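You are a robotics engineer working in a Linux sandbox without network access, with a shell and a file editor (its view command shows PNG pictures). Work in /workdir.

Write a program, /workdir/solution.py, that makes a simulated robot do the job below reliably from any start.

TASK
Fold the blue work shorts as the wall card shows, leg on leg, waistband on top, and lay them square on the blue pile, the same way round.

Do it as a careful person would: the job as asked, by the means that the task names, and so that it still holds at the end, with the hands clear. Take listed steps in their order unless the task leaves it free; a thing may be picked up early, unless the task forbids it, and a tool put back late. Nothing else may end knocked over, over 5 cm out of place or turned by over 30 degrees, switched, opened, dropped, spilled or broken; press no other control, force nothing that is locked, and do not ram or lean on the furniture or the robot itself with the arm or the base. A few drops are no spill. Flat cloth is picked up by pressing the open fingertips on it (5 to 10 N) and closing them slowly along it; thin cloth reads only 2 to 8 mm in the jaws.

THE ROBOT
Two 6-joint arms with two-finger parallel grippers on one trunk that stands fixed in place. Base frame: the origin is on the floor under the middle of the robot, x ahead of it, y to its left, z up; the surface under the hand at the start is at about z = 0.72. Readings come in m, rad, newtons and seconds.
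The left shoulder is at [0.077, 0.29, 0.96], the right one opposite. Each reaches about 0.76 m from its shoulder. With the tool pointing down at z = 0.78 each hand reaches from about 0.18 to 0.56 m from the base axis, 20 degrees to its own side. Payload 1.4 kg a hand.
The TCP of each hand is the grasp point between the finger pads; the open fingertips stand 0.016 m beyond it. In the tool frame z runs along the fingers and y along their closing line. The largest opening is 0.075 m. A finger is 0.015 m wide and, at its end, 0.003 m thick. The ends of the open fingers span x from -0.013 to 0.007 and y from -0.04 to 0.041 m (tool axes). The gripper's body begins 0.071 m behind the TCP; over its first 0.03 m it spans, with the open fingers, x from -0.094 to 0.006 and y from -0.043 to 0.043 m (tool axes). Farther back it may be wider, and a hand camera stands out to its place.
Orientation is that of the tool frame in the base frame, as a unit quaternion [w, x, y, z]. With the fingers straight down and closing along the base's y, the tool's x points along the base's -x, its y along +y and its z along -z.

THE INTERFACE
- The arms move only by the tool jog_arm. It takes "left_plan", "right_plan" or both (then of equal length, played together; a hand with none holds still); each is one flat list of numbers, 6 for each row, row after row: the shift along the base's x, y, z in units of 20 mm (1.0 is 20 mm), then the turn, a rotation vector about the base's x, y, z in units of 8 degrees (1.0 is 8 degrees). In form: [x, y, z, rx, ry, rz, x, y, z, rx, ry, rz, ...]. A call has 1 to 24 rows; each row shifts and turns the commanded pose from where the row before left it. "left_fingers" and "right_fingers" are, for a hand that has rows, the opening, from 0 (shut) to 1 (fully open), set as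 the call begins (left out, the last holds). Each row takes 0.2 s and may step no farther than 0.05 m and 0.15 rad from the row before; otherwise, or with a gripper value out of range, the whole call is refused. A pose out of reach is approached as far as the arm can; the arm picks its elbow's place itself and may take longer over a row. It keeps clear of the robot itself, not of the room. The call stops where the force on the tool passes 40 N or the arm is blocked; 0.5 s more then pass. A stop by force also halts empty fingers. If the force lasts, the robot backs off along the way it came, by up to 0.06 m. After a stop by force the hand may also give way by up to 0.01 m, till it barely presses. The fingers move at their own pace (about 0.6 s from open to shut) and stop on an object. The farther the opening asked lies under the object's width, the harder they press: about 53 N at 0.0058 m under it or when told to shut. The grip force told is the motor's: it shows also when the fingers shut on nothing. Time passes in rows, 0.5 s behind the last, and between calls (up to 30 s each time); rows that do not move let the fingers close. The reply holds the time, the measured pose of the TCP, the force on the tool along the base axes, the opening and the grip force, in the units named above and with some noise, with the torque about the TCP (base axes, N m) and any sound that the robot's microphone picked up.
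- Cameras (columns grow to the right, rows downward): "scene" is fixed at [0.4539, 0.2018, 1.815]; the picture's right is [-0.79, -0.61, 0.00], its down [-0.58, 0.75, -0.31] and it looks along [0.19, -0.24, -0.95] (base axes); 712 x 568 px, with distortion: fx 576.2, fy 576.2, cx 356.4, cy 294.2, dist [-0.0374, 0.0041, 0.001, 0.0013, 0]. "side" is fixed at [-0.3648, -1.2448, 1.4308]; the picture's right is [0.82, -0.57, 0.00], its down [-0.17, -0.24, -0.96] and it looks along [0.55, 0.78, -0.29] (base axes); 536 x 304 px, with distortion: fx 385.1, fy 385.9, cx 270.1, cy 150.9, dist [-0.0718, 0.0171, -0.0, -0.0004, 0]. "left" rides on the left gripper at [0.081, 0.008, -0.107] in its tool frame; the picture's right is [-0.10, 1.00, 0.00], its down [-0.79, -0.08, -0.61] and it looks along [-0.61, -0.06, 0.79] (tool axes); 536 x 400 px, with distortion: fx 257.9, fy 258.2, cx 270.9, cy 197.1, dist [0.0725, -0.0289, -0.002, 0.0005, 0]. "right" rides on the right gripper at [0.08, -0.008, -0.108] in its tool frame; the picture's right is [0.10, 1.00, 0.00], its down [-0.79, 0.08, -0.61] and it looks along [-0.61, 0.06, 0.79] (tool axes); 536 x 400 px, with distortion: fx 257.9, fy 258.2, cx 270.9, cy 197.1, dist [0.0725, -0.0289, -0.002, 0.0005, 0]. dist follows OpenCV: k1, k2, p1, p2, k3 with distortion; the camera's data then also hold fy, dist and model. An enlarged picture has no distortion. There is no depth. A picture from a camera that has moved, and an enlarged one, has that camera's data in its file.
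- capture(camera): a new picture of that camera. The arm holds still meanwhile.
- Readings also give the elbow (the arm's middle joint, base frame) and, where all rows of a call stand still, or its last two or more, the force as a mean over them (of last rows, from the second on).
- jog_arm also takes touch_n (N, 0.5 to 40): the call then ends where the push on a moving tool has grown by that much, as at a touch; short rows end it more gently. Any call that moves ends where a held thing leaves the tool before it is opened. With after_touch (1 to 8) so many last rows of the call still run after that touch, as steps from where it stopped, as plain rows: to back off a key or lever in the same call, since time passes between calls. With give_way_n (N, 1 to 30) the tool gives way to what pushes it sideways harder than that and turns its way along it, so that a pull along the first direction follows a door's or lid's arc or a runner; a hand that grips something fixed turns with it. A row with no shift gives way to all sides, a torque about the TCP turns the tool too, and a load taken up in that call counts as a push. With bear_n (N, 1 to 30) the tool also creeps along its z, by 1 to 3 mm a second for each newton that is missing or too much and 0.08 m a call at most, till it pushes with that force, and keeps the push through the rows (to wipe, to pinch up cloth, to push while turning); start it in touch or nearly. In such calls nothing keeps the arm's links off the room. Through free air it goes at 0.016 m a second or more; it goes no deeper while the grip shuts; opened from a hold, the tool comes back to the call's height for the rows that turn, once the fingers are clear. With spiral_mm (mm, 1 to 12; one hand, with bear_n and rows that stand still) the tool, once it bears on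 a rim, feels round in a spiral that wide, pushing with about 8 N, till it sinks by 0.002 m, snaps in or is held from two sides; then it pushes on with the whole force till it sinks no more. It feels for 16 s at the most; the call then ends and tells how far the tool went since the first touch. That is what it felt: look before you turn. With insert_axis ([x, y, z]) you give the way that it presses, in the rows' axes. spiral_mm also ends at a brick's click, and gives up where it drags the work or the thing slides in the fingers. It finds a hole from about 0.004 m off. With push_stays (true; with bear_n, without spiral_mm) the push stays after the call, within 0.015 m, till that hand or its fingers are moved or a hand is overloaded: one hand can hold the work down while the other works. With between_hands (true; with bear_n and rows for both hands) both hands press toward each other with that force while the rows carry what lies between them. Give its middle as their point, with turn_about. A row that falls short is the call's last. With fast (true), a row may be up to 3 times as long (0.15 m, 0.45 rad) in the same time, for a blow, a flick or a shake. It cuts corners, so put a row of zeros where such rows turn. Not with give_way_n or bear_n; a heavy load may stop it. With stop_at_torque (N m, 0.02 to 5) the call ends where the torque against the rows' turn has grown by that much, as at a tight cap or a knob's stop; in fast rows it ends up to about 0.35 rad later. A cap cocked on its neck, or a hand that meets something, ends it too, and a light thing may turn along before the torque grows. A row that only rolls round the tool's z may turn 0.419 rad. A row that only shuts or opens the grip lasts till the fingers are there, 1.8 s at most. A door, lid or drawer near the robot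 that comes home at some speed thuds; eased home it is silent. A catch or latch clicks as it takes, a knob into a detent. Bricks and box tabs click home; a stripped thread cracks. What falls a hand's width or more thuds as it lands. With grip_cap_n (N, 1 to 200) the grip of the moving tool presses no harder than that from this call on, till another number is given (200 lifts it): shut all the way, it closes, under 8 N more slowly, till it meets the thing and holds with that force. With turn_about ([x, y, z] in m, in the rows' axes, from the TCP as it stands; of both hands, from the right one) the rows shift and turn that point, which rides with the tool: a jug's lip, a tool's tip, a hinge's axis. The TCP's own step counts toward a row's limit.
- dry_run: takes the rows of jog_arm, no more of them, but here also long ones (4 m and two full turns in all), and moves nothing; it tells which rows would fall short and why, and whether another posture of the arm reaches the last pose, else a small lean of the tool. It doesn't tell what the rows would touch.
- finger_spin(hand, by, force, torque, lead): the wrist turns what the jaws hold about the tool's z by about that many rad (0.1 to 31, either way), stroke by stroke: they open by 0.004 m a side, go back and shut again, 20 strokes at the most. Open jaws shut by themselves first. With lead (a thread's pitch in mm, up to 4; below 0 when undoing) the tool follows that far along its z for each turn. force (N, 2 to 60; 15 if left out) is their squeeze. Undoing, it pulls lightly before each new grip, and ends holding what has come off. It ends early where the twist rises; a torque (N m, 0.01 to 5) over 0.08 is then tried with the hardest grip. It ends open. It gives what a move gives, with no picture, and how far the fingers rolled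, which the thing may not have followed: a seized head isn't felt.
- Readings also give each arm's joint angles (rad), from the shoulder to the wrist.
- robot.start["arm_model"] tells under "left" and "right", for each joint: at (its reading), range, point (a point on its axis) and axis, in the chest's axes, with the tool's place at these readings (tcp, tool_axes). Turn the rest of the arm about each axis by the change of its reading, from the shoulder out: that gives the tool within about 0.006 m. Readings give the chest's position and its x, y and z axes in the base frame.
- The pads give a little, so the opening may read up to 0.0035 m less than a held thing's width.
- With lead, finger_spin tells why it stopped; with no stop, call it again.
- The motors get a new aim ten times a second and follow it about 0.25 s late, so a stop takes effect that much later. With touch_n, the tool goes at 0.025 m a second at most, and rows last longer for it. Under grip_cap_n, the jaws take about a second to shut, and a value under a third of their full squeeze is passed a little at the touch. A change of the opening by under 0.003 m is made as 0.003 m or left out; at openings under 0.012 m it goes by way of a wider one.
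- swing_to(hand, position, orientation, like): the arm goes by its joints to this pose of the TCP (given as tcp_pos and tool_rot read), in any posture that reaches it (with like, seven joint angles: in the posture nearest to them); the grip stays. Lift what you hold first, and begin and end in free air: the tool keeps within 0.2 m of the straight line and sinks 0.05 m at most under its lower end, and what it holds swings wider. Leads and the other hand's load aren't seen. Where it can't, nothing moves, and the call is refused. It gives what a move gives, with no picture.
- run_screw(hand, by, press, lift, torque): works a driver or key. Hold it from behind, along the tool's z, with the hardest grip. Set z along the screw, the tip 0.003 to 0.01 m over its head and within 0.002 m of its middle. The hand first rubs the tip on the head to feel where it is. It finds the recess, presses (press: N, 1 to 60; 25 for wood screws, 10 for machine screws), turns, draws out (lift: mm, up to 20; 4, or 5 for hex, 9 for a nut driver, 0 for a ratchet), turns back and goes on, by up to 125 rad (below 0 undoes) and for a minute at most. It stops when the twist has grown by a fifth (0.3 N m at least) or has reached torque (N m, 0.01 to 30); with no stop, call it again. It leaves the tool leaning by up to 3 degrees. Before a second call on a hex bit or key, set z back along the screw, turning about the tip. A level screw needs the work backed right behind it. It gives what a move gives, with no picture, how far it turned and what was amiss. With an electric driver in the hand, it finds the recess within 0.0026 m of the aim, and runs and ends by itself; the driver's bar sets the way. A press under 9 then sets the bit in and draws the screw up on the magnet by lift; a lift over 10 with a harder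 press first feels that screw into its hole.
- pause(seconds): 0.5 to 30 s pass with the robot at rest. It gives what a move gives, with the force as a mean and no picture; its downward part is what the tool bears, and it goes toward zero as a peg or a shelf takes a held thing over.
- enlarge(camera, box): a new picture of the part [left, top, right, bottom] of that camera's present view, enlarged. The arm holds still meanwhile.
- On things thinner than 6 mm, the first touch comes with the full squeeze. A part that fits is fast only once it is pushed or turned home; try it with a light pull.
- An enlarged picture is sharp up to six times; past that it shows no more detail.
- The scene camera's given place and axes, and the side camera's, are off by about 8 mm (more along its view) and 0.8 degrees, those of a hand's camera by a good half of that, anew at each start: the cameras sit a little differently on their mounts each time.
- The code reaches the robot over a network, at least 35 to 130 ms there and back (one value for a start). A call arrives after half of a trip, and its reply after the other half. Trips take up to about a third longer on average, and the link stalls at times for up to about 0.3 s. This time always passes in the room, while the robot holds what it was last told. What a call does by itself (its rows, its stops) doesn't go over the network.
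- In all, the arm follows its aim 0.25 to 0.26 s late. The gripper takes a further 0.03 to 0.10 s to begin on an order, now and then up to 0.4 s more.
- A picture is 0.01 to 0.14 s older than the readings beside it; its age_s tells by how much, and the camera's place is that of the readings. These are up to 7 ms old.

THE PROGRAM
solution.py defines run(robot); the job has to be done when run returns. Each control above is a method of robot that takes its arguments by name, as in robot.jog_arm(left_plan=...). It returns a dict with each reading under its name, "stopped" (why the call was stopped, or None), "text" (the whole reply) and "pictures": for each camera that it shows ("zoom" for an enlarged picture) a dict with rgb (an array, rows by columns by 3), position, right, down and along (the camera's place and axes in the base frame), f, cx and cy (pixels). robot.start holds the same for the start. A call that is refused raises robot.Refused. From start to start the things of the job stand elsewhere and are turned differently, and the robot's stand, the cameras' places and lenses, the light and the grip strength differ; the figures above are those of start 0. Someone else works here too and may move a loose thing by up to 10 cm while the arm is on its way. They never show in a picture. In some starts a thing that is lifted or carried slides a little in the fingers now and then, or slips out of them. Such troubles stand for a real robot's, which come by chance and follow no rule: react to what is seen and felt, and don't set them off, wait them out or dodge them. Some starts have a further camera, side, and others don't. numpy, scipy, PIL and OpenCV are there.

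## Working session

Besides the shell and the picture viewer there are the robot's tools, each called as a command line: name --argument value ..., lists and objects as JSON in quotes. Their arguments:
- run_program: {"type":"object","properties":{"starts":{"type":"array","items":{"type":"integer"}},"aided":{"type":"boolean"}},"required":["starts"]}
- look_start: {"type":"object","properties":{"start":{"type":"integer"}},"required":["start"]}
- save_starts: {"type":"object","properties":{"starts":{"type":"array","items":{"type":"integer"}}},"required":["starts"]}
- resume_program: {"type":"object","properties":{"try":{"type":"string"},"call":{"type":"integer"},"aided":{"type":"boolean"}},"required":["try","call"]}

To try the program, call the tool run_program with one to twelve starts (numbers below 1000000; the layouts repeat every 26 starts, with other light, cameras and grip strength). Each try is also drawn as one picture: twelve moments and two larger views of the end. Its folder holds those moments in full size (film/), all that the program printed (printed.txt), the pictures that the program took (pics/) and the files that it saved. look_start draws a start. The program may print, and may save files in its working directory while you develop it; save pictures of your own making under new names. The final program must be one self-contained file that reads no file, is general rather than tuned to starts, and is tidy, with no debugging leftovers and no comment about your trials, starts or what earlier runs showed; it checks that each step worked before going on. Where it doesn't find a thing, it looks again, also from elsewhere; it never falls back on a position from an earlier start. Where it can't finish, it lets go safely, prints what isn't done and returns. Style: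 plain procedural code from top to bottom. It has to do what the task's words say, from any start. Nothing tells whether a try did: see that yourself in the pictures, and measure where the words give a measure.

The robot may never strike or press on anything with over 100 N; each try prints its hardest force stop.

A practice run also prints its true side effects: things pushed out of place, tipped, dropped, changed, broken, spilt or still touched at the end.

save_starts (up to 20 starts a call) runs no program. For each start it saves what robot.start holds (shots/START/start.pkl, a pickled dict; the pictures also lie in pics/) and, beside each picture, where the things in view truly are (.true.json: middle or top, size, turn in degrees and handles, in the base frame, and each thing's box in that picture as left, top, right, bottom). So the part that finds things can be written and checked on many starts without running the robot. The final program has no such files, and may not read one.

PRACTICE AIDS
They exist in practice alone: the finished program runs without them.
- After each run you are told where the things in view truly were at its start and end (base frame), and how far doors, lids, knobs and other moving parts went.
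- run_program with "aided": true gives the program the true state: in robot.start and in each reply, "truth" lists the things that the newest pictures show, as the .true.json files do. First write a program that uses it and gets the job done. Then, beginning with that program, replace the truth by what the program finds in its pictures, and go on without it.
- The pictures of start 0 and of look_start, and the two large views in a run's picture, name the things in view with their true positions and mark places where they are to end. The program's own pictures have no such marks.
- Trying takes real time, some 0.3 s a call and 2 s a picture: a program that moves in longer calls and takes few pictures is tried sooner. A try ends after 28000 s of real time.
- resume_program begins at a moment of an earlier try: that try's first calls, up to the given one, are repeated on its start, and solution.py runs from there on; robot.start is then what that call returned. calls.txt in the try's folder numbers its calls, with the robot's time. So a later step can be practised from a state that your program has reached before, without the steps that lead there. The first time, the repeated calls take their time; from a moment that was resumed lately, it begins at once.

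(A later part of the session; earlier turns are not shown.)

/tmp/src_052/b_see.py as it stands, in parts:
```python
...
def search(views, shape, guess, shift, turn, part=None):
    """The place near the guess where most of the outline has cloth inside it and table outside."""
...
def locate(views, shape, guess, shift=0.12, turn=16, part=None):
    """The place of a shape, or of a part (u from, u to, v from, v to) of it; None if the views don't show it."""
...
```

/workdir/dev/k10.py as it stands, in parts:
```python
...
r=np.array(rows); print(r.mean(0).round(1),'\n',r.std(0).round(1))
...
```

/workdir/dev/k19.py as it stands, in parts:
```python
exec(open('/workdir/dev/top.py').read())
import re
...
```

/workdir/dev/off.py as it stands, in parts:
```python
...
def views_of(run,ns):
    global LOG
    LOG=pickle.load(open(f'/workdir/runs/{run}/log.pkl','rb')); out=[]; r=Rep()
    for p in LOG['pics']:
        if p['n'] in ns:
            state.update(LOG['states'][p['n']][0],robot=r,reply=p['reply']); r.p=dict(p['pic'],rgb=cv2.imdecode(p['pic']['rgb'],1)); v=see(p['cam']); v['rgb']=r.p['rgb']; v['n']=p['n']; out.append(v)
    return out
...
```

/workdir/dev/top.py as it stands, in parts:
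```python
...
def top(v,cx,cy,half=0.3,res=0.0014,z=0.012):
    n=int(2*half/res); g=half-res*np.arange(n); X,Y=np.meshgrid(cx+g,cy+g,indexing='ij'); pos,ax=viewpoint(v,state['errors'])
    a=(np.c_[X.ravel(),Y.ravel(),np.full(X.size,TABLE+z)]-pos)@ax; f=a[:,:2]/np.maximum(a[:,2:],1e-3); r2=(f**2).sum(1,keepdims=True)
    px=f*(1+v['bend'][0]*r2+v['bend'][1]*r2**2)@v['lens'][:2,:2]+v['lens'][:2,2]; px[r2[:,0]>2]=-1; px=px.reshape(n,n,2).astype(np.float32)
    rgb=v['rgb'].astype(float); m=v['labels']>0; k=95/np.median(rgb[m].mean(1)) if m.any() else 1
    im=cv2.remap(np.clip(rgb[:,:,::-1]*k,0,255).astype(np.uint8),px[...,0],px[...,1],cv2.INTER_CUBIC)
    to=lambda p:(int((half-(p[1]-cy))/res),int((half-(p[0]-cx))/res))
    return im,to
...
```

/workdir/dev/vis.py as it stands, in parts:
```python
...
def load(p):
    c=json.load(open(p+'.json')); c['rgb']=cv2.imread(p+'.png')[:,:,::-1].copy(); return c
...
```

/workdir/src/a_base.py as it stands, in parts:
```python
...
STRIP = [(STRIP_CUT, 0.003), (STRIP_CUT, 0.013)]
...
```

View /workdir/out/a.png

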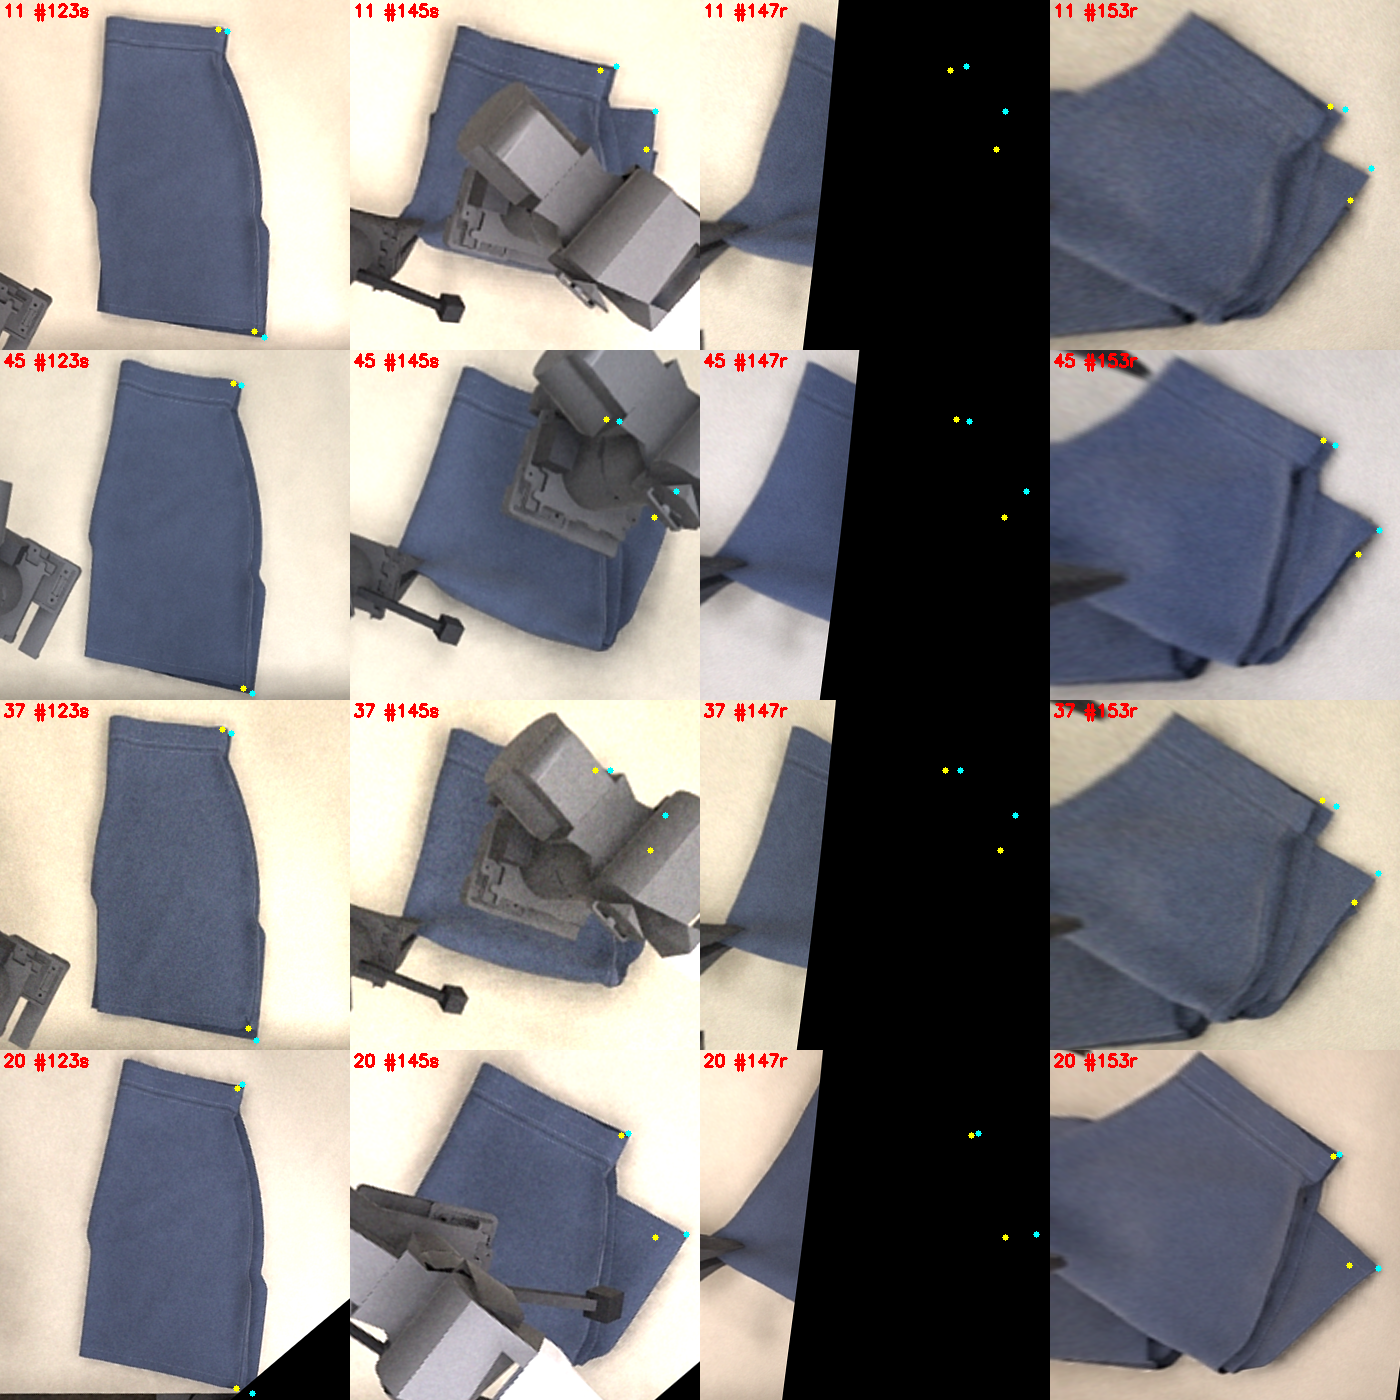

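```bash
cd /workdir && cat > dev/k20.py <<'EOF'
import sys,glob,re,numpy as np
np.set_printoptions(precision=2,suppress=True,linewidth=200)
def spin(a): c,s=np.cos(np.radians(a)),np.sin(np.radians(a)); return np.array([[c,-s],[s,c]])
rows=[];names='uL vL uR vR u0L u0R wL wR strip lay xL yL Av Bv Bu est'.split()
for R in sys.argv[1:]:
  for d in sorted(glob.glob(f'/workdir/runs/{R}_*'),key=lambda s:int(s.split('start')[1])%26):
    T=open(d+'/log.txt').read().split('\n'); s=int(d.split('start')[1])
    def cs(l): return np.array(eval(re.search(r'(\[\[.*\]\])',l)[1]))
    g=lambda l,k:np.array(re.search(re.escape(k)+r' ?\[(.*?)\]',l)[1].replace(',',' ').split(),float)
    i0=[i for i,l in enumerate(T) if ' fold_in_half ' in l]
    lay=[l for l in T if 'LAYERS' in l]
    if not i0 or not lay: continue
    P=T[:i0[0]]; c=cs([l for l in P if ' TRUTH ' in l][-1])[:,:2]
    h=np.degrees(np.arctan2(*(c[2]-c[1])[::-1]))-14.2; own=lambda p:((p[:2]-c[1])@spin(h)+(0,-0.3185))*1e3
    pin={k:[l for l in P if re.match(r'#\d+ pinch .* %s p='%k,l)][-1] for k in 'lr'}; pre={k:[l for l in P if re.match(r'#\d+ press .* %s p='%k,l)][-1] for k in 'lr'}
    e=[l for l in T if ' fold_in_half ' in l][4:6]; lh=np.degrees(np.arctan2(*(g(e[0],'p=')-g(e[1],'p='))[1::-1]))-90
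    est=np.array(re.search(r'-> \[(.*?)\]',[l for l in P if 'locate find_strip' in l][-1])[1].split(),float)
    x=[*own(g(pin['l'],'p=')),*own(g(pin['r'],'p=')),own(g(pre['l'],'p='))[0],own(g(pre['r'],'p='))[0],*[float(pin[k].split('w=')[1])*1e3 for k in 'lr'],h,lh,*g(pin['l'],'p=')[:2]*1e3,((c[3]-c[2])@spin(h))[1]*1e3,*((c[0]-c[1])@spin(h))[::-1]*1e3,est[2]-h]
    y=g(lay[-1]," B'"); rows.append(x+[*y]); print(f'{R} {s:3d} L{s%26:2d}',' '.join(f'{v:6.1f}' for v in rows[-1]))
print(names); r=np.array(rows); y=r[:,-1]
X=np.c_[r[:,:-2],r[:,0]-r[:,2],r[:,4]-r[:,5]]; names+=['du','du0']
for k,n in enumerate(names): print(n,round(np.corrcoef(X[:,k],y)[0,1],2),end='; ')
import itertools
for m in (1,2,3):
  res=[]
  for c in itertools.combinations(range(len(names)),m):
    A=np.c_[X[:,c]-X[:,c].mean(0),np.ones(len(y))]; b=np.linalg.lstsq(A,y,rcond=None)[0]; res.append(((y-A@b).std(),[names[k] for k in c],b))
  print(); [print(round(a,1),n,b) for a,n,b in sorted(res,key=lambda t:t[0])[:4]]
print(y.mean(),y.std())
EOF
python dev/k20.py 050 052 057 062
```

```text
050  26 L 0  219.7  -42.5  221.7 -228.6  207.9  214.3    8.3    6.5  -12.7  -16.8  459.0  154.0    4.0   17.7    1.1    0.4   63.0 -138.0
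050  27 L 1  221.6  -47.5  218.8 -233.4  211.4  211.1    8.5    7.6  -10.9  -18.8  454.0  152.0   -6.5    3.9    4.3   -0.6   65.0 -138.0
050  28 L 2  219.6  -41.5  222.5 -228.7  208.4  211.4    8.2    9.9  -11.6  -22.5  453.0  158.0    5.1   22.2    3.6   -0.1   62.0 -143.0
050  29 L 3  223.4  -46.1  217.5 -231.6  207.9  211.7    7.8    5.5  -10.9  -26.7  463.0  155.0    0.2   15.5    6.2   -0.0   61.0 -140.0
050  31 L 5  228.9  -45.7  217.4 -236.3  214.9  212.8    8.6    8.8   -9.6  -25.1  487.0  150.0   -1.2   20.4    0.6   -0.4   48.0 -161.0
050  32 L 6  214.8  -39.7  217.2 -225.4  202.8  211.2    9.0    7.4  -12.2  -12.1  449.0  152.0    4.3   19.6    0.9    0.1   62.0 -133.0
050  35 L 9  224.3  -47.4  215.0 -233.6  207.4  206.9    6.0    7.1   -8.3  -19.5  462.0  158.0  -21.0   13.6   -4.0   -1.3   57.0 -142.0
050  36 L10  223.2  -38.6  220.7 -226.1  208.0  213.0    7.3    5.8  -11.9  -20.6  463.0  153.0    8.4   18.6    1.2    0.4   68.0 -135.0
050  38 L12  221.6  -43.4  218.6 -229.9  207.2  210.6    8.9    8.6  -13.0  -27.9  461.0  158.0    1.3   14.5    0.7    0.3   52.0 -153.0
050  41 L15  220.4  -40.3  223.8 -225.4  209.2  214.7    8.3   10.5  -11.6  -22.7  471.0  154.0   13.0   20.6    6.0    0.3   62.0 -141.0
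050  44 L18  223.0  -44.0  225.1 -225.0  210.4  214.9    8.9    7.3  -11.2  -28.5  459.0  148.0    2.0   21.8   -3.3   -0.3   56.0 -151.0
050  45 L19  217.1  -40.0  221.3 -222.5  207.2  213.7    7.4    8.2  -12.7  -17.0  454.0  151.0   14.6   24.0    1.8    0.1   62.0 -140.0
052  53 L 1  222.4  -41.2  218.6 -232.4  212.6  213.5    7.8    8.9  -10.9  -19.3  456.0  150.0    5.1   15.9    3.0    0.4   55.0 -153.0
052  54 L 2  224.7  -47.7  218.5 -231.2  213.5  211.0    8.0    6.3  -12.2  -22.2  457.0  151.0   -4.0   15.9    2.7   -0.4   57.0 -146.0
052  55 L 3  217.8  -40.5  215.2 -226.6  205.8  207.9    8.4    6.1  -11.3  -27.9  459.0  156.0   -0.8   19.4    0.2   -0.2   63.0 -141.0
052  30 L 4  231.6  -40.7  218.2 -229.6  212.9  210.2    9.0    8.2   -9.7  -18.4  483.0  161.0   -4.6   10.9   10.3   -0.1   58.0 -149.0
052  33 L 7  215.0  -43.3  217.7 -230.6  207.8  211.5    8.2   10.8  -13.2  -26.6  450.0  151.0    9.7   23.7    4.7    0.2   62.0 -140.0
052  34 L 8  221.2  -49.3  219.1 -232.7  211.8  211.3    6.5    8.7  -10.4  -18.4  455.0  147.0   -1.7   13.7    2.6   -0.3   61.0 -141.0
052  61 L 9  226.9  -48.3  215.9 -229.9  210.4  209.8    8.2    7.4  -11.2  -21.3  467.0  151.0  -14.9    8.6    2.4   -1.4   53.0 -155.0
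052  37 L11  224.2  -45.1  225.6 -230.4  209.5  220.2    7.0    7.9   -9.4  -15.4  464.0  163.0   14.8   16.8   15.5    1.6   71.0 -127.0
052  39 L13  230.2  -49.9  215.3 -236.2  213.8  209.5    7.7    9.2  -10.9  -19.3  467.0  156.0   -8.2    4.9    4.2   -1.5   64.0 -143.0
052  40 L14  218.0  -45.2  218.0 -229.3  206.6  210.6    7.6    5.6   -8.7  -22.6  439.0  145.0    4.9   28.6    1.7   -0.2   52.0 -151.0
052  42 L16  219.4  -46.9  213.4 -231.3  209.4  208.7    7.5    8.8  -12.2  -20.6  459.0  146.0   -2.5   19.2   -1.1   -0.4   57.0 -146.0
052  43 L17  220.8  -47.3  215.8 -231.2  209.5  209.1    9.2    7.8  -10.4  -25.5  453.0  142.0    0.9   22.3    5.1   -0.6   54.0 -152.0
057   0 L 0  216.5  -43.7  216.3 -232.4  205.2  208.8    8.4    7.6  -12.8  -15.8  456.0  153.0    1.7   22.4    8.2    0.1   63.0 -132.0
057   3 L 3   18.3   -1.3  117.0 -410.8  123.7  390.4    2.9    3.8  -11.7 -150.7  270.0  238.0   -0.0   15.9    2.8   -0.1   59.0 -143.0
057   5 L 5   22.3    3.5  161.2 -401.2  106.7  375.5    2.8    2.2  -12.2 -150.9  302.0  235.0    8.9   28.2   -2.0   -0.5   57.0 -147.0
057   9 L 9  217.0  -42.9  212.3 -229.9  203.6  208.5    7.9    6.5  -10.6  -21.2  458.0  152.0    2.2   20.1    4.4   -0.0   51.0 -149.0
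057  11 L11  219.6  -50.3  216.1 -236.3  204.8  211.4    9.6    6.8   -7.6  -15.1  459.0  155.0    2.8    5.2    8.4    0.9   67.0 -127.0
057  18 L18  218.2  -47.4  214.8 -230.9  210.1  208.9    8.2    7.4  -10.2  -27.1  455.0  148.0   -1.3   17.6    1.9   -0.4   57.0 -147.0
062   0 L 0  219.8  -40.9  217.2 -229.9  207.5  208.7    7.8    8.6  -13.6  -16.6  461.0  154.0    7.3   21.3    3.1    0.2   60.0 -142.0
062   9 L 9  224.4  -44.6  215.9 -226.1  209.2  208.4    6.8    7.2  -10.4  -19.8  464.0  152.0   -0.4   22.1    4.1   -0.1   56.0 -150.0
062  35 L 9  218.6  -48.0  211.3 -229.6  207.4  205.5    8.3    7.0   -9.4  -20.7  460.0  149.0  -10.4   26.0   -2.3   -1.4   52.0 -151.0
062  11 L11  221.0  -46.1  224.3 -228.1  208.2  216.6    6.4    8.6   -7.3  -15.4  458.0  152.0   14.3   16.2    8.0    1.9   73.0 -115.0
062  44 L18  214.8  -43.6  216.2 -226.9  205.6  206.8    8.9    8.6  -11.4  -27.5  458.0  152.0   -3.3   24.5   -4.9   -1.2   50.0 -149.0
062  18 L18  227.0  -46.0  211.4 -232.3  216.6  205.1    8.6    7.2   -9.8  -27.6  461.0  146.0  -10.9   27.1   -1.6   -2.3   51.0 -155.0
062  45 L19  218.6  -43.0  221.5 -221.4  206.0  210.7    7.8    7.4  -12.2  -18.0  457.0  152.0   12.4   16.6    5.6    0.3   63.0 -134.0
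062  20 L20  215.9  -39.3  216.1 -225.7  206.0  208.7    8.5    9.1  -12.5  -25.9  457.0  151.0    6.5   27.1    2.2   -0.3   57.0 -147.0
062  21 L21  217.6  -43.3  212.0 -233.6  201.0  205.1    5.9    8.6  -12.0  -22.8  486.0  155.0   10.8   20.0    2.9    0.5   54.0 -145.0
062  23 L23  228.6  -51.6  220.4 -235.7  211.1  212.0    7.8    8.6   -4.3  -26.9  459.0  134.0    1.1    5.9   11.6   -0.6   66.0 -133.0
062  24 L24  215.5  -45.3  215.1 -228.2  205.9  207.6    7.8    8.0  -13.2  -19.2  459.0  148.0    5.6   18.6    4.9    0.3   60.0 -141.0
062  25 L25  221.7  -49.8  216.9 -232.4  210.6  207.4    6.7    9.2   -8.3  -16.6  460.0  131.0  -10.1   17.4    1.5   -1.1   52.0 -152.0
['uL', 'vL', 'uR', 'vR', 'u0L', 'u0R', 'wL', 'wR', 'strip', 'lay', 'xL', 'yL', 'Av', 'Bv', 'Bu', 'est']
uL 0.02; vL -0.04; uR 0.12; vR 0.05; u0L -0.01; u0R -0.0; wL -0.09; wR 0.0; strip 0.15; lay 0.12; xL -0.01; yL 0.03; Av 0.47; Bv -0.31; Bu 0.55; est 0.64; du -0.04; du0 -0.0; 
6.7 ['est'] [   7.34 -143.29]
7.4 ['Bu'] [   1.19 -143.29]
7.8 ['Av'] [   0.52 -143.29]
8.4 ['Bv'] [  -0.44 -143.29]

6.3 ['Bv', 'est'] [  -0.39    7.17 -143.29]
6.4 ['Bu', 'est'] [   0.59    5.59 -143.29]
6.5 ['strip', 'est'] [   1.01    7.57 -143.29]
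6.5 ['Av', 'Bv'] [   0.69   -0.71 -143.29]

6.0 ['lay', 'Bu', 'du0'] [   0.87    0.76   -0.43 -143.29]
6.1 ['lay', 'est', 'du0'] [   0.71    4.41   -0.34 -143.29]
6.1 ['lay', 'xL', 'est'] [   0.35   -0.25    6.5  -143.29]
6.2 ['uL', 'lay', 'Bu'] [  -0.5     0.77    1.04 -143.29]
-143.28571428571428 8.792003169238008
```

```bash
cd /workdir && python - <<'EOF'
import pickle
L=pickle.load(open('runs/062_start11/log.pkl','rb'))
for p in L['pics'][-2:]:
    print(p['n'],p['cam'])
    for t in p['truth']: print('  ',t)
EOF
grep -E "^#(8[0-9]|9[0-9]) " runs/062_start11/log.txt | cut -c1-190
```

```text
169 scene
   {'name': 'blue work shorts', 'centre': [0.377, 0.572, 0.761], 'corners': [[0.277, 0.43, 0.769], [0.506, 0.448, 0.746], [0.507, 0.716, 0.768], [0.231, 0.666, 0.761]], 'top_z': 0.785, 'own_corners': [[0.473, 0.429, 0.753], [0.506, 0.448, 0.746], [0.538, 0.52, 0.757], [0.524, 0.538, 0.771]], 'lies_open': 0.31, 'neck': [0.508, 0.713, 0.759]}
   {'name': 'folded blue work shorts', 'centre': [0.394, 0.563, 0.744], 'size': [0.317, 0.278, 0.016], 'yaw': -82.0, 'tilt': 0, 'foot_top_z': [0.736, 0.752]}
   {'name': 'folded blue work shorts', 'centre': [0.376, 0.564, 0.728], 'size': [0.317, 0.278, 0.016], 'yaw': -84.0, 'tilt': 0, 'foot_top_z': [0.717, 0.738]}
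170 left
   {'name': 'blue work shorts', 'centre': [0.377, 0.572, 0.761], 'corners': [[0.277, 0.43, 0.769], [0.506, 0.448, 0.746], [0.507, 0.716, 0.768], [0.231, 0.666, 0.761]], 'top_z': 0.785, 'own_corners': [[0.473, 0.429, 0.753], [0.506, 0.448, 0.746], [0.538, 0.52, 0.757], [0.524, 0.538, 0.771]], 'lies_open': 0.31, 'neck': [0.508, 0.713, 0.759]}
   {'name': 'folded blue work shorts', 'centre': [0.394, 0.563, 0.744], 'size': [0.317, 0.278, 0.016], 'yaw': -82.0, 'tilt': 0, 'foot_top_z': [0.736, 0.752]}
   {'name': 'folded blue work shorts', 'centre': [0.376, 0.564, 0.728], 'size': [0.317, 0.278, 0.016], 'yaw': -84.0, 'tilt': 0, 'foot_top_z': [0.717, 0.738]}
#80 TRUTH approach [[0.266, -0.184, 0.724], [0.726, -0.191, 0.723], [0.637, 0.29, 0.725], [0.246, 0.306, 0.731]] top 0.754 centre [0.454 0.07 ] open 0.89
#80 locate find_again ['s', 'l', 'r'] guess [ 0.404 -0.174 85.72 ] -> [ 0.452 -0.171 91.525] agree 1.00 differ 0.00 doubt [0.078 0.057 0.484] n 74
#80 locate find_again ['s', 'l', 'r'] guess [  0.56   -0.067 111.82 ] -> [  0.555  -0.061 111.614] agree 1.00 differ 0.00 doubt [0.04  0.039 0.391] n 100
#81 press        t=105.6 l p=[0.25  0.276 0.725] e=[-0.  1.  2.] r=[ 0.  0. -0.] z=[-0.01  0.01 -1.  ] F=[-0.8, -1.2, 8.0] w=0.0449
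#81 press        t=105.6 r p=[ 0.256 -0.142  0.722] e=[-0. -0. -1.] r=[-0.  0.  0.] z=[ 0.08  0.01 -1.  ] F=[-0.6, -0.1, 1.1] w=0.0445
#82 press        t=107.7 l p=[0.25  0.276 0.725] e=[0. 0. 2.] r=[ 0.  0. -0.] z=[-0.01  0.01 -1.  ] F=[-1.7, 0.1, 11.8] w=0.0449
#82 press        t=107.7 r p=[ 0.256 -0.142  0.721] e=[-0. -0. -2.] r=[-1.  0.  0.] z=[ 0.08 -0.   -1.  ] F=[-1.4, -0.5, 8.4] w=0.0445
#83 pinch        t=109.3 l p=[0.258 0.275 0.725] e=[7. 0. 2.] r=[ 1. -1. -1.] z=[ 0.02  0.01 -1.  ] F=[-0.8, 0.3, 8.5] w=0.0029
#83 pinch        t=109.3 r p=[ 0.263 -0.139  0.721] e=[ 7.  3. -2.] r=[ 0. -2.  0.] z=[ 0.11  0.01 -0.99] F=[-1.5, -0.5, 9.8] w=0.0022
#84 fold_leg_on_leg t=111.5 l p=[0.255 0.272 0.812] e=[ 5. -4. -8.] r=[-1. -1. -1.] z=[-0.33 -0.01 -0.94] F=[-0.8, -1.1, -0.3] w=0.0029
#84 fold_leg_on_leg t=111.5 r p=[ 0.267 -0.146  0.885] e=[  1.  -0. -15.] r=[-0. -0.  1.] z=[-0.26 -0.01 -0.97] F=[-0.7, -0.6, -2.0] w=0.0022
#85 fold_leg_on_leg t=113.5 l p=[0.268 0.276 0.94 ] e=[-7.  1. -0.] r=[-0.  2. -0.] z=[-0.04 -0.01 -1.  ] F=[-0.3, -0.7, -3.7] w=0.0029
#85 fold_leg_on_leg t=113.5 r p=[ 0.224 -0.127  1.069] e=[-1.  3. -1.] r=[ 0.  1. -0.] z=[ 0.27  0.04 -0.96] F=[-1.1, -0.6, -4.4] w=0.0022
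#88 TRUTH fold_leg_on_leg [[0.226, -0.154, 1.057], [0.674, -0.134, 0.723], [0.497, 0.32, 0.727], [0.264, 0.302, 0.951]] top 1.072 centre [0.374 0.075] open 0.68
#88 locate fold_leg_on_leg ['s', 'l', 'r'] guess [ 0.345 -0.173 96.   ] -> [ 0.363 -0.18  98.196] agree 0.84 differ 0.02 doubt [0.051 0.081 0.206] n 271
#88 locate update_ends ['s', 'l', 'r'] guess [ 0.363 -0.18  98.196] -> [ 0.351 -0.178 96.069] agree 1.00 differ 0.00 doubt [0.057 0.046 0.316] n 127
#88 locate update_ends ['s', 'l', 'r'] guess [ 0.363 -0.18  98.196] -> [ 0.356 -0.162 95.446] agree 1.00 differ 0.00 doubt [0.077 0.104 0.637] n 130
#89 fold_leg_on_leg t=118.5 l p=[0.452 0.286 0.774] e=[-5. -0.  4.] r=[ 0.  1. -0.] z=[-0.34  0.   -0.94] F=[-5.8, -0.3, -0.2] w=0.0029
#89 fold_leg_on_leg t=118.5 r p=[ 0.594 -0.106  0.787] e=[-7.  2.  2.] r=[ 0.  1. -0.] z=[ 0.27  0.1  -0.96] F=[-9.7, -4.0, -0.4] w=0.0022
#92 TRUTH fold_leg_on_leg [[0.599, -0.128, 0.788], [0.674, -0.133, 0.724], [0.499, 0.321, 0.726], [0.446, 0.313, 0.776]] top 0.804 centre [0.456 0.082] open 0.52
#92 locate update_ends ['s', 'l', 'r'] guess [ 0.351 -0.178 96.069] -> None agree 0.71 differ 0.03 doubt [0.566 0.163 2.074] n 30
#92 locate update_ends ['s', 'l', 'r'] guess [ 0.356 -0.162 95.446] -> [ 0.345 -0.17  95.104] agree 1.00 differ 0.00 doubt [0.048 0.041 0.306] n 104
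#93 fold_leg_on_leg t=120.7 l p=[0.481 0.29  0.741] e=[-3.  0.  5.] r=[0. 1. 0.] z=[-0.34 -0.   -0.94] F=[-7.8, 0.5, 2.3] w=0.0029
#93 fold_leg_on_leg t=120.7 r p=[ 0.632 -0.11   0.735] e=[-2.  4. -1.] r=[0. 1. 0.] z=[ 0.33  0.12 -0.94] F=[-10.3, -2.1, 0.9] w=0.0022
#94 fold_leg_on_leg t=121.9 l p=[0.485 0.291 0.737] e=[-4.  1.  1.] r=[0. 2. 0.] z=[-0.3  -0.   -0.95] F=[1.1, -1.5, 0.8] w=0.0189
#94 fold_leg_on_leg t=121.9 r p=[ 0.645 -0.113  0.736] e=[ 6.  1. -0.] r=[ 0. -1.  0.] z=[ 0.4   0.13 -0.91] F=[6.8, 2.0, -1.0] w=0.0192
#95 fold_leg_on_leg t=123.4 l p=[0.501 0.293 0.783] e=[-3.  4. -3.] r=[0. 1. 0.] z=[-0.24 -0.   -0.97] F=[-7.4, 0.6, 0.2] w=0.0189
#95 fold_leg_on_leg t=123.4 r p=[ 0.658 -0.115  0.782] e=[ 3. -1. -4.] r=[-0. -0.  0.] z=[ 0.44  0.14 -0.89] F=[-10.2, -3.4, -1.0] w=0.0192
#96 stand_back   t=127.3 l p=[0.254 0.265 1.048] e=[-1.  5. -2.] r=[-1.  1.  0.] z=[ 0.3  -0.15 -0.94] F=[0.3, 1.8, -2.6] w=0.075
#96 stand_back   t=127.3 r p=[ 0.261 -0.262  1.051] e=[ 6. -2.  1.] r=[-1. -0. -0.] z=[ 0.31  0.12 -0.94] F=[1.5, 1.6, -0.2] w=0.0749
#99 TRUTH fold_leg_on_leg [[0.656, -0.127, 0.735], [0.675, -0.133, 0.722], [0.5, 0.322, 0.725], [0.482, 0.321, 0.738]] top 0.748 centre [0.468 0.082] open 0.51
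#99 locate find_strip ['s', 'l', 'r'] guess [ 0.363 -0.18  98.196] -> [ 0.358 -0.175 97.264] agree 0.97 differ 0.00 doubt [0.035 0.055 0.133] n 496
#99 STICKS 5.9
```

```bash
cd /workdir && cat dev/off.py; cat > dev/k21.py <<'EOF'
exec(open('/workdir/dev/top.py').read())
import re
rows=[]
V={'all':None,'right':(-0.1,0.6,-0.4,-0.06),'legs':(-0.1,0.19,-0.4,0.1),'legs_r':(-0.1,0.3,-0.4,-0.06),'legs3':(-0.1,0.3,-0.4,0.1)}
for R in sys.argv[1:]:
  for d in sorted(glob.glob(f'/workdir/runs/{R}_*'),key=lambda s:int(s.split('start')[1])%26):
    r=d.split('/')[-1]; T=open(d+'/log.txt').read().split('\n')
    g=lambda l,k:np.array(re.search(re.escape(k)+r' ?\[(.*?)\]',l)[1].replace(',',' ').split(),float)
    i0=[i for i,l in enumerate(T) if ' fold_in_half ' in l]; lay=[l for l in T if 'LAYERS' in l]
    if not i0 or not lay: continue
    P=T[:i0[0]]; c=np.array(eval(re.search(r'(\[\[.*\]\])',[l for l in P if ' TRUTH ' in l][-1])[1]))[:,:2]
    h=np.degrees(np.arctan2(*(c[2]-c[1])[::-1]))-14.2; hu=np.degrees(np.arctan2(*(c[3]-c[0])[::-1]))-14.2
    l=[l for l in P if 'locate find_strip' in l][-1]; n=int(l.split()[0][1:]); est=g(l,'->')
    vs=views_of(r,[n-2,n-1,n]); out=[]
    for k,part in V.items():
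        p=locate(vs,STRIP,est,0.02,4,part); out.append(np.nan if p is None else p[2]-h)
    y=g(lay[-1]," B'")[1]; rows.append([y,est[2]-h,hu-h]+out); print(r,np.round(rows[-1],1),flush=True)
r=np.array(rows); print('old',r[:,0].mean(),r[:,0].std())
for j,k in enumerate(['upper']+list(V)):
    e=r[:,2+j]; y=r[:,0]-7.3*(r[:,1]-e); print(k,'head',np.nanmean(e).round(2),np.nanstd(e).round(2),'nan',np.isnan(e).sum(),'y',np.nanmean(y).round(1),np.nanstd(y).round(1),np.nanmin(y).round(),np.nanmax(y).round())
y=r[:,0]-7.3*r[:,1]; print('true',y.mean(),y.std())
pickle.dump(r,open('/tmp/k21.pkl','wb'))
EOF
python dev/k21.py 050 052 057 062
```

```text
"offline replay of the views of a run"
import sys,glob,pickle; sys.path.insert(0,'/workdir/dev')
exec(''.join(open(f).read() for f in sorted(glob.glob('/workdir/src/*.py'))))
np.set_printoptions(precision=3,suppress=True,linewidth=200)
class Rep:
    def capture(s,camera): return {'pictures':{camera:s.p}}
def views_of(run,ns):
    global LOG
    LOG=pickle.load(open(f'/workdir/runs/{run}/log.pkl','rb')); out=[]; r=Rep()
    for p in LOG['pics']:
        if p['n'] in ns:
            state.update(LOG['states'][p['n']][0],robot=r,reply=p['reply']); r.p=dict(p['pic'],rgb=cv2.imdecode(p['pic']['rgb'],1)); v=see(p['cam']); v['rgb']=r.p['rgb']; v['n']=p['n']; out.append(v)
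    return out
def paint(v,shapes=()):
    im=cv2.convertScaleAbs(v['rgb'][:,:,::-1],alpha=190/np.percentile(v['rgb'],90)).astype(float)
    im[v['labels']>0]=im[v['labels']>0]*0.7+[70,0,0]; im[v['labels']<0]=im[v['labels']<0]*0.7+[0,60,0]; im=np.ascontiguousarray(im.astype(np.uint8))
    pos,ax=viewpoint(v,state['errors'])
    for shape,place in shapes:
        if place is None: continue
        for o,h in shape:
            P=on_table(place,rim(o)[0]); a=(np.c_[P,np.full(len(P),TABLE+h)]-pos)@ax; a=a[(a[:,2]>0.02)&(np.hypot(a[:,0],a[:,1])<1.4*a[:,2])]
            if len(a):
                for x,y in cv2.projectPoints(a,np.zeros(3),np.zeros(3),v['lens'],v['bend'])[0][:,0]: cv2.circle(im,(int(x),int(y)),1,(0,0,255),-1)
    cv2.putText(im,'#%d'%v['n'],(3,16),0,0.55,(0,0,255),2); return im
def sheet(ims,cols,w=600):
    ims=[cv2.resize(i,(w,int(w*0.78)),interpolation=cv2.INTER_AREA) for i in ims]; ims+=[ims[0]*0]*(-len(ims)%cols)
    cv2.imwrite('/workdir/out/a.png',np.vstack([np.hstack(ims[k:k+cols]) for k in range(0,len(ims),cols)]))
050_start26 [-138.     0.4   -1.4    0.4    0.2    0.2   -0.2    0. ]
050_start27 [-138.    -0.6   -1.    -0.6    0.2   -0.9    0.6    1. ]
050_start28 [-143.    -0.1   -1.7   -0.1    0.    -0.2    0.    -0.2]
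050_start29 [-140.    -0.    -1.5   -0.     0.2   -0.2   -0.1    0.3]
050_start31 [-161.    -0.4   -2.3   -0.4   -0.5   -1.8   -0.5   -0.4]
050_start32 [-133.     0.1   -1.6    0.1    0.2   -0.7    0.3    0.3]
050_start35 [-142.    -1.3   -3.8   -1.3   -0.3   -2.2   -0.4   -0.5]
050_start36 [-135.     0.4   -1.     0.4    0.4    0.6    0.3    0.3]
050_start38 [-153.     0.3   -1.3    0.3    0.     0.5   -0.     0.2]
050_start41 [-141.     0.3   -0.8    0.3    0.1   -0.4   -0.     0.3]
050_start44 [-151.    -0.3   -2.2   -0.3    0.1   -1.3   -0.2   -1. ]
050_start45 [-140.     0.1   -0.9    0.1    0.2    0.4   -0.3   -0.6]
052_start53 [-153.     0.4   -1.1    0.4    0.2   -0.9   -0.1    0.3]
052_start54 [-146.    -0.4   -2.1   -0.4   -0.    -0.7   -0.1   -0.5]
052_start55 [-141.    -0.2   -2.1   -0.2    0.1   -0.5    0.    -0.3]
052_start30 [-149.    -0.1   -1.4   -0.1    0.4    0.7    0.3    0.7]
052_start33 [-140.     0.2   -1.4    0.2    0.    -0.3   -0.1   -0.2]
052_start34 [-141.    -0.3   -1.6   -0.3    0.2   -0.2    0.3   -0.2]
052_start61 [-155.    -1.4   -2.4   -1.4   -0.1   -0.7   -0.1   -0.1]
052_start37 [-127.     1.6    0.1    1.6    1.1   -0.3   -0.3    1.3]
052_start39 [-143.    -1.5   -1.4   -1.5   -0.4   -1.2   -0.2   -2. ]
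052_start40 [-151.    -0.2   -2.5   -0.2   -0.4   -2.3   -0.2   -0.6]
052_start42 [-146.    -0.4   -2.3   -0.4    0.    -2.3   -0.2   -0.2]
052_start43 [-152.    -0.6   -2.1   -0.6   -0.5   -0.6   -0.6   -0.6]
057_start0 [-132.     0.1   -2.1    0.1    0.4   -0.3   -0.     0.5]
057_start3 [-143.    -0.1   -1.6   -0.1    0.2   -0.1    0.1    0.4]
057_start5 [-147.    -0.5   -2.1   -0.5    0.1    0.    -1.2   -0.4]
057_start9 [-149.    -0.    -1.8   -0.     0.1   -0.5   -0.     0. ]
057_start11 [-127.     0.9    0.     0.9    1.3   -0.3    0.4    0.9]
057_start18 [-147.    -0.4   -2.1   -0.4    0.3   -0.8    0.3   -0.5]
062_start0 [-142.     0.2   -1.4    0.2    0.1    0.1   -0.4   -0.1]
062_start9 [-150.    -0.1   -2.4   -0.1    0.4   -0.7    0.3    0.2]
062_start35 [-151.    -1.4   -4.    -1.4   -0.2   -1.9   -0.4   -0.6]
062_start11 [-115.     1.9   -0.     1.9    1.3    3.     0.2    1.6]
062_start44 [-149.    -1.2   -3.1   -1.2   -0.3   -2.7   -0.5   -2.2]
062_start18 [-155.    -2.3   -4.3   -2.3    0.4   -3.3    0.5   -3.8]
062_start45 [-134.     0.3   -0.3    0.3    0.3    0.7   -0.2   -0.3]
062_start20 [-147.    -0.3   -2.1   -0.3    0.4    0.5    0.4   -0.3]
062_start21 [-145.     0.5   -0.9    0.5    0.3    0.4   -0.1    0. ]
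062_start23 [-133.    -0.6   -0.3   -0.6    0.5   -1.5   -0.1   -1.1]
062_start24 [-141.     0.3   -1.3    0.3    0.3    0.4    0.1    0.5]
062_start25 [-152.    -1.1   -2.9   -1.1    0.6   -0.9    0.5    0.6]
old -143.28571428571428 8.792003169238008
upper head -1.73 0.99 nan 0 y -154.5 10.8 -175.0 -129.0
all head -0.19 0.77 nan 0 y -143.3 8.8 -161.0 -115.0
right head 0.19 0.39 nan 0 y -140.6 8.2 -162.0 -119.0
legs head -0.56 1.11 nan 0 y -146.0 11.0 -171.0 -106.0
legs_r head -0.04 0.35 nan 0 y -142.2 7.6 -162.0 -127.0
legs3 head -0.17 0.91 nan 0 y -143.2 9.4 -166.0 -117.0
true -141.9274305945391 6.738828688345189
```

```bash
cd /workdir && for s in 9 35 45 20; do echo == $s; grep -E "survey|shorts err" runs/062_start$s/log.txt | grep -v "^#"; awk '/fold_in_half/{f=1} f' runs/062_start$s/log.txt | grep -E "tow|TOW|lay_on_pile .* l p|LAYERS|locate" | cut -c1-190; done
```

```text
== 9
survey [0.252 0.017 1.386] [0.378 0.609 2.521]
shorts err [-5.622 -1.458  0.374] pile err in frame [-0.405 17.909  0.147]
#147 LAYERS hitch [ -10. -360.] B-B' [-21.  15.] A-A' [1. 4.] B' [  56. -148.] edges [   6. -508.   80. -484.] heading -21.8 top 0.784
#147 locate lay_on_pile ['s', 'l', 'r'] guess [0.377 0.61  2.484] -> [0.38  0.593 2.021] agree 0.52 differ 0.00 doubt [0.068 0.063 0.342] n 98
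TOW [-0.01  -0.343] -22.537083405721997 [-0.09   0.116] umax 0.025 end heading 3.1
#148 tow          t=197.4 l p=[0.402 0.474 0.799] e=[-8. -8. -6.] r=[-2.  1.  0.] z=[ 0.49  0.   -0.87] F=[1.1, 1.0, -2.0] w=0.0065
#150 LAYERS hitch [  17. -119.] B-B' [-22.  13.] A-A' [1. 3.] B' [  56. -148.] edges [ -19. -280.   85. -269.] heading -37.1 top 0.821
#150 locate lay_on_pile ['s', 'r'] guess [  0.407   0.328 -35.721] -> [  0.419   0.319 -33.147] agree 0.75 differ 0.02 doubt [0.115 0.084 0.455] n 97
TOW [ 0.017 -0.119] -35.1678880120565 [-0.095  0.117] umax 0.017 end heading 3.2
#151 tow          t=199.4 l p=[0.385 0.558 0.797] e=[ -6. -15.  -8.] r=[-3.  1. -1.] z=[ 0.51  0.21 -0.83] F=[-1.0, -3.1, -0.7] w=0.0065
#153 LAYERS hitch [  3. -35.] B-B' [-23.  10.] A-A' [1. 4.] B' [  54. -151.] edges [  -9. -210.   83. -186.] heading -30.3 top 0.819
#153 locate lay_on_pile ['s', 'r'] guess [  0.418   0.41  -26.469] -> [  0.416   0.398 -27.203] agree 0.96 differ 0.02 doubt [0.129 0.086 0.518] n 109
TOW [ 0.003 -0.035] -29.224668208893274 [-0.094  0.126] umax 0.01 end heading 3.2
#154 tow          t=202.5 l p=[0.274 0.716 0.78 ] e=[14. -8. -0.] r=[-2. -2. -3.] z=[ 0.26  0.6  -0.75] F=[2.1, -1.1, 1.8] w=0.0061
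#155 lay_on_pile  t=203.3 l p=[0.266 0.726 0.776] e=[6. 2. 6.] r=[ 1. -1. -0.] z=[ 0.27  0.63 -0.73] F=[1.5, -3.5, 3.1] w=0.0065
#156 lay_on_pile  t=204.3 l p=[0.249 0.734 0.771] e=[-11.   9.   1.] r=[2. 2. 3.] z=[ 0.2   0.66 -0.73] F=[0.2, -1.7, 1.1] w=0.0454
#157 lay_on_pile  t=205.4 l p=[0.231 0.711 0.817] e=[-15.  12.  -3.] r=[2. 2. 3.] z=[ 0.06  0.66 -0.75] F=[-0.9, 2.3, -2.1] w=0.0454
#170 LAYERS hitch [-124.  -98.] B-B' [-21.   3.] A-A' [-0.  6.] B' [  56. -150.] edges [  3. -19.   9. -10.] heading -2.6 top 0.779
== 35
survey [0.253 0.015 1.403] [0.378 0.605 1.5  ]
shorts err [-5.395 -3.388  0.391] pile err in frame [-0.783 15.44  -0.89 ]
#147 LAYERS hitch [  -8. -358.] B-B' [-22.  18.] A-A' [-9. -8.] B' [  49. -153.] edges [  13. -499.   84. -472.] heading -21.3 top 0.79
#147 locate lay_on_pile ['s', 'l', 'r'] guess [0.377 0.606 2.524] -> [0.38  0.592 2.257] agree 0.69 differ 0.01 doubt [0.057 0.053 0.246] n 133
TOW [-0.008 -0.342] -22.733202409827587 [-0.09   0.116] umax 0.026 end heading 3.3
#148 tow          t=195.6 l p=[0.401 0.474 0.801] e=[-9. -8. -4.] r=[-2.  2. -0.] z=[ 0.49 -0.   -0.87] F=[-1.9, -3.4, -0.7] w=0.0073
#150 LAYERS hitch [  16. -118.] B-B' [-15.  15.] A-A' [-8. -9.] B' [  50. -152.] edges [ -17. -272.   85. -264.] heading -35.9 top 0.829
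#150 locate lay_on_pile ['s', 'r'] guess [  0.407   0.327 -35.307] -> [  0.413   0.324 -32.664] agree 0.96 differ 0.00 doubt [0.061 0.062 0.326] n 164
TOW [ 0.016 -0.118] -34.920472239595455 [-0.092  0.117] umax 0.019 end heading 3.4
#151 tow          t=197.5 l p=[0.389 0.56  0.798] e=[ -8. -13.  -7.] r=[-3.  1. -1.] z=[ 0.51  0.2  -0.84] F=[1.6, 0.9, 0.5] w=0.0073
#153 LAYERS hitch [  7. -32.] B-B' [-15.  15.] A-A' [-9. -9.] B' [  48. -155.] edges [  -5. -198.   86. -182.] heading -30.2 top 0.829
#153 locate lay_on_pile ['s', 'r'] guess [  0.416   0.414 -27.563] -> [  0.416   0.403 -27.626] agree 1.00 differ 0.00 doubt [0.068 0.059 0.347] n 158
TOW [ 0.007 -0.032] -29.883333045093277 [-0.092  0.125] umax 0.013 end heading 3.3
#154 tow          t=200.6 l p=[0.272 0.711 0.778] e=[ 11. -10.  -2.] r=[-2. -2. -3.] z=[ 0.25  0.59 -0.76] F=[2.4, -2.3, 2.1] w=0.0073
#155 lay_on_pile  t=201.4 l p=[0.264 0.723 0.776] e=[4. 1. 6.] r=[ 0. -1. -0.] z=[ 0.26  0.63 -0.73] F=[2.2, -3.2, 3.3] w=0.0073
#156 lay_on_pile  t=202.4 l p=[0.248 0.731 0.775] e=[-12.   9.   5.] r=[2. 1. 3.] z=[ 0.19  0.66 -0.73] F=[-1.4, -0.9, 2.6] w=0.0452
#157 lay_on_pile  t=203.3 l p=[0.23  0.708 0.818] e=[-16.  12.  -2.] r=[2. 2. 3.] z=[ 0.05  0.66 -0.75] F=[0.9, 3.6, -1.3] w=0.0452
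#170 LAYERS hitch [-124.  -94.] B-B' [-16.  -5.] A-A' [-10.  -7.] B' [  52. -151.] edges [ 12. -13.   9. -10.] heading 0.7 top 0.779
== 45
survey [ 0.198  0.081 -1.129] [0.406 0.596 5.394]
shorts err [ 1.051  0.587 -0.013] pile err in frame [-0.708 -2.261  0.407]
#147 LAYERS hitch [ -38. -351.] B-B' [-37.  18.] A-A' [-1. 15.] B' [  64. -133.] edges [ -13. -507.   57. -483.] heading -20.1 top 0.788
#147 locate lay_on_pile ['s', 'l', 'r'] guess [0.406 0.597 5.303] -> [0.407 0.597 5.696] agree 0.74 differ 0.00 doubt [0.044 0.052 0.242] n 148
TOW [-0.038 -0.351] -23.0 [-0.09   0.116] umax 0.033 end heading 3.5
#148 tow          t=195.8 l p=[0.439 0.479 0.799] e=[-7. -6. -6.] r=[-1.  1.  1.] z=[ 0.49 -0.03 -0.87] F=[0.3, -0.9, 0.3] w=0.0072
#150 LAYERS hitch [  22. -120.] B-B' [-37.  18.] A-A' [-2. 15.] B' [  64. -135.] edges [ -20. -266.   77. -259.] heading -40.4 top 0.827
#150 locate lay_on_pile ['s', 'r'] guess [  0.437   0.332 -38.702] -> [  0.446   0.349 -41.706] agree 0.77 differ 0.00 doubt [0.093 0.069 0.438] n 124
TOW [ 0.022 -0.12 ] -47.00872740403383 [-0.098  0.096] umax 0.029 end heading 3.4
#151 tow          t=198.0 l p=[0.427 0.572 0.796] e=[ -5. -13.  -9.] r=[-3.  1. -1.] z=[ 0.53  0.18 -0.83] F=[-1.4, -2.4, -0.1] w=0.0072
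#153 LAYERS hitch [ 19. -27.] B-B' [-37.   9.] A-A' [-1. 15.] B' [  62. -136.] edges [   2. -181.   90. -164.] heading -31.5 top 0.826
#153 locate lay_on_pile ['s', 'r'] guess [  0.459   0.439 -31.997] -> [  0.455   0.443 -32.4  ] agree 0.77 differ 0.00 doubt [0.13  0.089 0.555] n 107
TOW [ 0.019 -0.027] -37.702138988271116 [-0.094  0.097] umax 0.026 end heading 3.3
#154 tow          t=201.3 l p=[0.298 0.689 0.779] e=[17. -4. -1.] r=[-1. -2. -3.] z=[ 0.22  0.62 -0.75] F=[4.9, 2.1, -0.9] w=0.0072
#155 lay_on_pile  t=202.1 l p=[0.285 0.696 0.777] e=[4. 3. 7.] r=[ 1. -1.  0.] z=[ 0.22  0.65 -0.73] F=[3.8, -0.6, 1.7] w=0.0072
#156 lay_on_pile  t=203.1 l p=[0.27  0.701 0.773] e=[-11.   8.   3.] r=[2. 2. 3.] z=[ 0.15  0.67 -0.73] F=[-0.5, -0.4, 0.8] w=0.0452
#157 lay_on_pile  t=204.3 l p=[0.248 0.674 0.815] e=[-20.   8.  -5.] r=[2. 2. 3.] z=[ 0.01  0.65 -0.76] F=[-2.5, -2.5, -0.6] w=0.0452
#170 LAYERS hitch [-154.  -86.] B-B' [-30.  -6.] A-A' [-2. 18.] B' [  63. -134.] edges [-3. 15.  5.  2.] heading 6.4 top 0.782
== 20
survey [ 0.238  0.022 -1.839] [ 0.429  0.563 -2.894]
shorts err [-1.664 -0.438  0.062] pile err in frame [-2.728  3.479  0.044]
#147 LAYERS hitch [ -27. -350.] B-B' [-19.  33.] A-A' [-6.  6.] B' [  55. -149.] edges [ -18. -511.   57. -475.] heading -22.2 top 0.788
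#147 locate lay_on_pile ['s', 'l', 'r'] guess [ 0.429  0.564 -3.016] -> [ 0.433  0.563 -2.448] agree 0.80 differ 0.00 doubt [0.087 0.06  0.326] n 137
TOW [-0.027 -0.35 ] -23.0 [-0.09   0.116] umax 0.03 end heading 3.4
#148 tow          t=195.9 l p=[0.442 0.442 0.799] e=[-9. -6. -6.] r=[-1.  2.  0.] z=[ 0.48 -0.08 -0.87] F=[-2.5, -2.6, -0.6] w=0.0072
#150 LAYERS hitch [  20. -121.] B-B' [-18.  32.] A-A' [-6.  5.] B' [  55. -149.] edges [ -26. -265.   74. -254.] heading -39.6 top 0.83
#150 locate lay_on_pile ['s', 'r'] guess [  0.425   0.296 -44.68 ] -> [  0.429   0.304 -43.658] agree 0.73 differ 0.00 doubt [0.097 0.082 0.491] n 115
TOW [ 0.02  -0.121] -40.64248547561697 [-0.093  0.106] umax 0.026 end heading 3.4
#151 tow          t=197.9 l p=[0.445 0.527 0.797] e=[ -6. -14.  -8.] r=[-2.  1. -1.] z=[ 0.54  0.12 -0.83] F=[0.2, -0.9, -1.6] w=0.0074
#153 LAYERS hitch [ 18. -36.] B-B' [-18.  30.] A-A' [-6.  5.] B' [  53. -150.] edges [  -7. -191.   83. -171.] heading -32.5 top 0.83
#153 locate lay_on_pile ['s', 'r'] guess [  0.455   0.387 -37.303] -> [  0.45    0.382 -35.56 ] agree 0.94 differ 0.00 doubt [0.151 0.104 0.553] n 115
TOW [ 0.018 -0.036] -32.54383284696016 [-0.09   0.115] umax 0.019 end heading 3.3
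#154 tow          t=201.0 l p=[0.337 0.685 0.777] e=[ 13. -10.  -3.] r=[-2. -1. -3.] z=[ 0.3   0.58 -0.76] F=[2.3, -0.4, 0.3] w=0.0072
#155 lay_on_pile  t=201.8 l p=[0.327 0.696 0.775] e=[3. 2. 5.] r=[ 1. -1.  0.] z=[ 0.31  0.61 -0.73] F=[2.4, -1.1, 3.2] w=0.0074
#156 lay_on_pile  t=203.1 l p=[0.311 0.706 0.775] e=[-12.  11.   5.] r=[2. 1. 3.] z=[ 0.25  0.64 -0.72] F=[0.0, -1.1, 1.7] w=0.0453
#157 lay_on_pile  t=204.1 l p=[0.294 0.682 0.819] e=[-14.  12.  -1.] r=[2. 1. 3.] z=[ 0.12  0.65 -0.75] F=[-1.3, -0.8, -1.3] w=0.0453
#170 LAYERS hitch [-163. -106.] B-B' [-17.   5.] A-A' [-6.  9.] B' [  57. -147.] edges [10. 13.  2.  6.] heading 3.7 top 0.779
```

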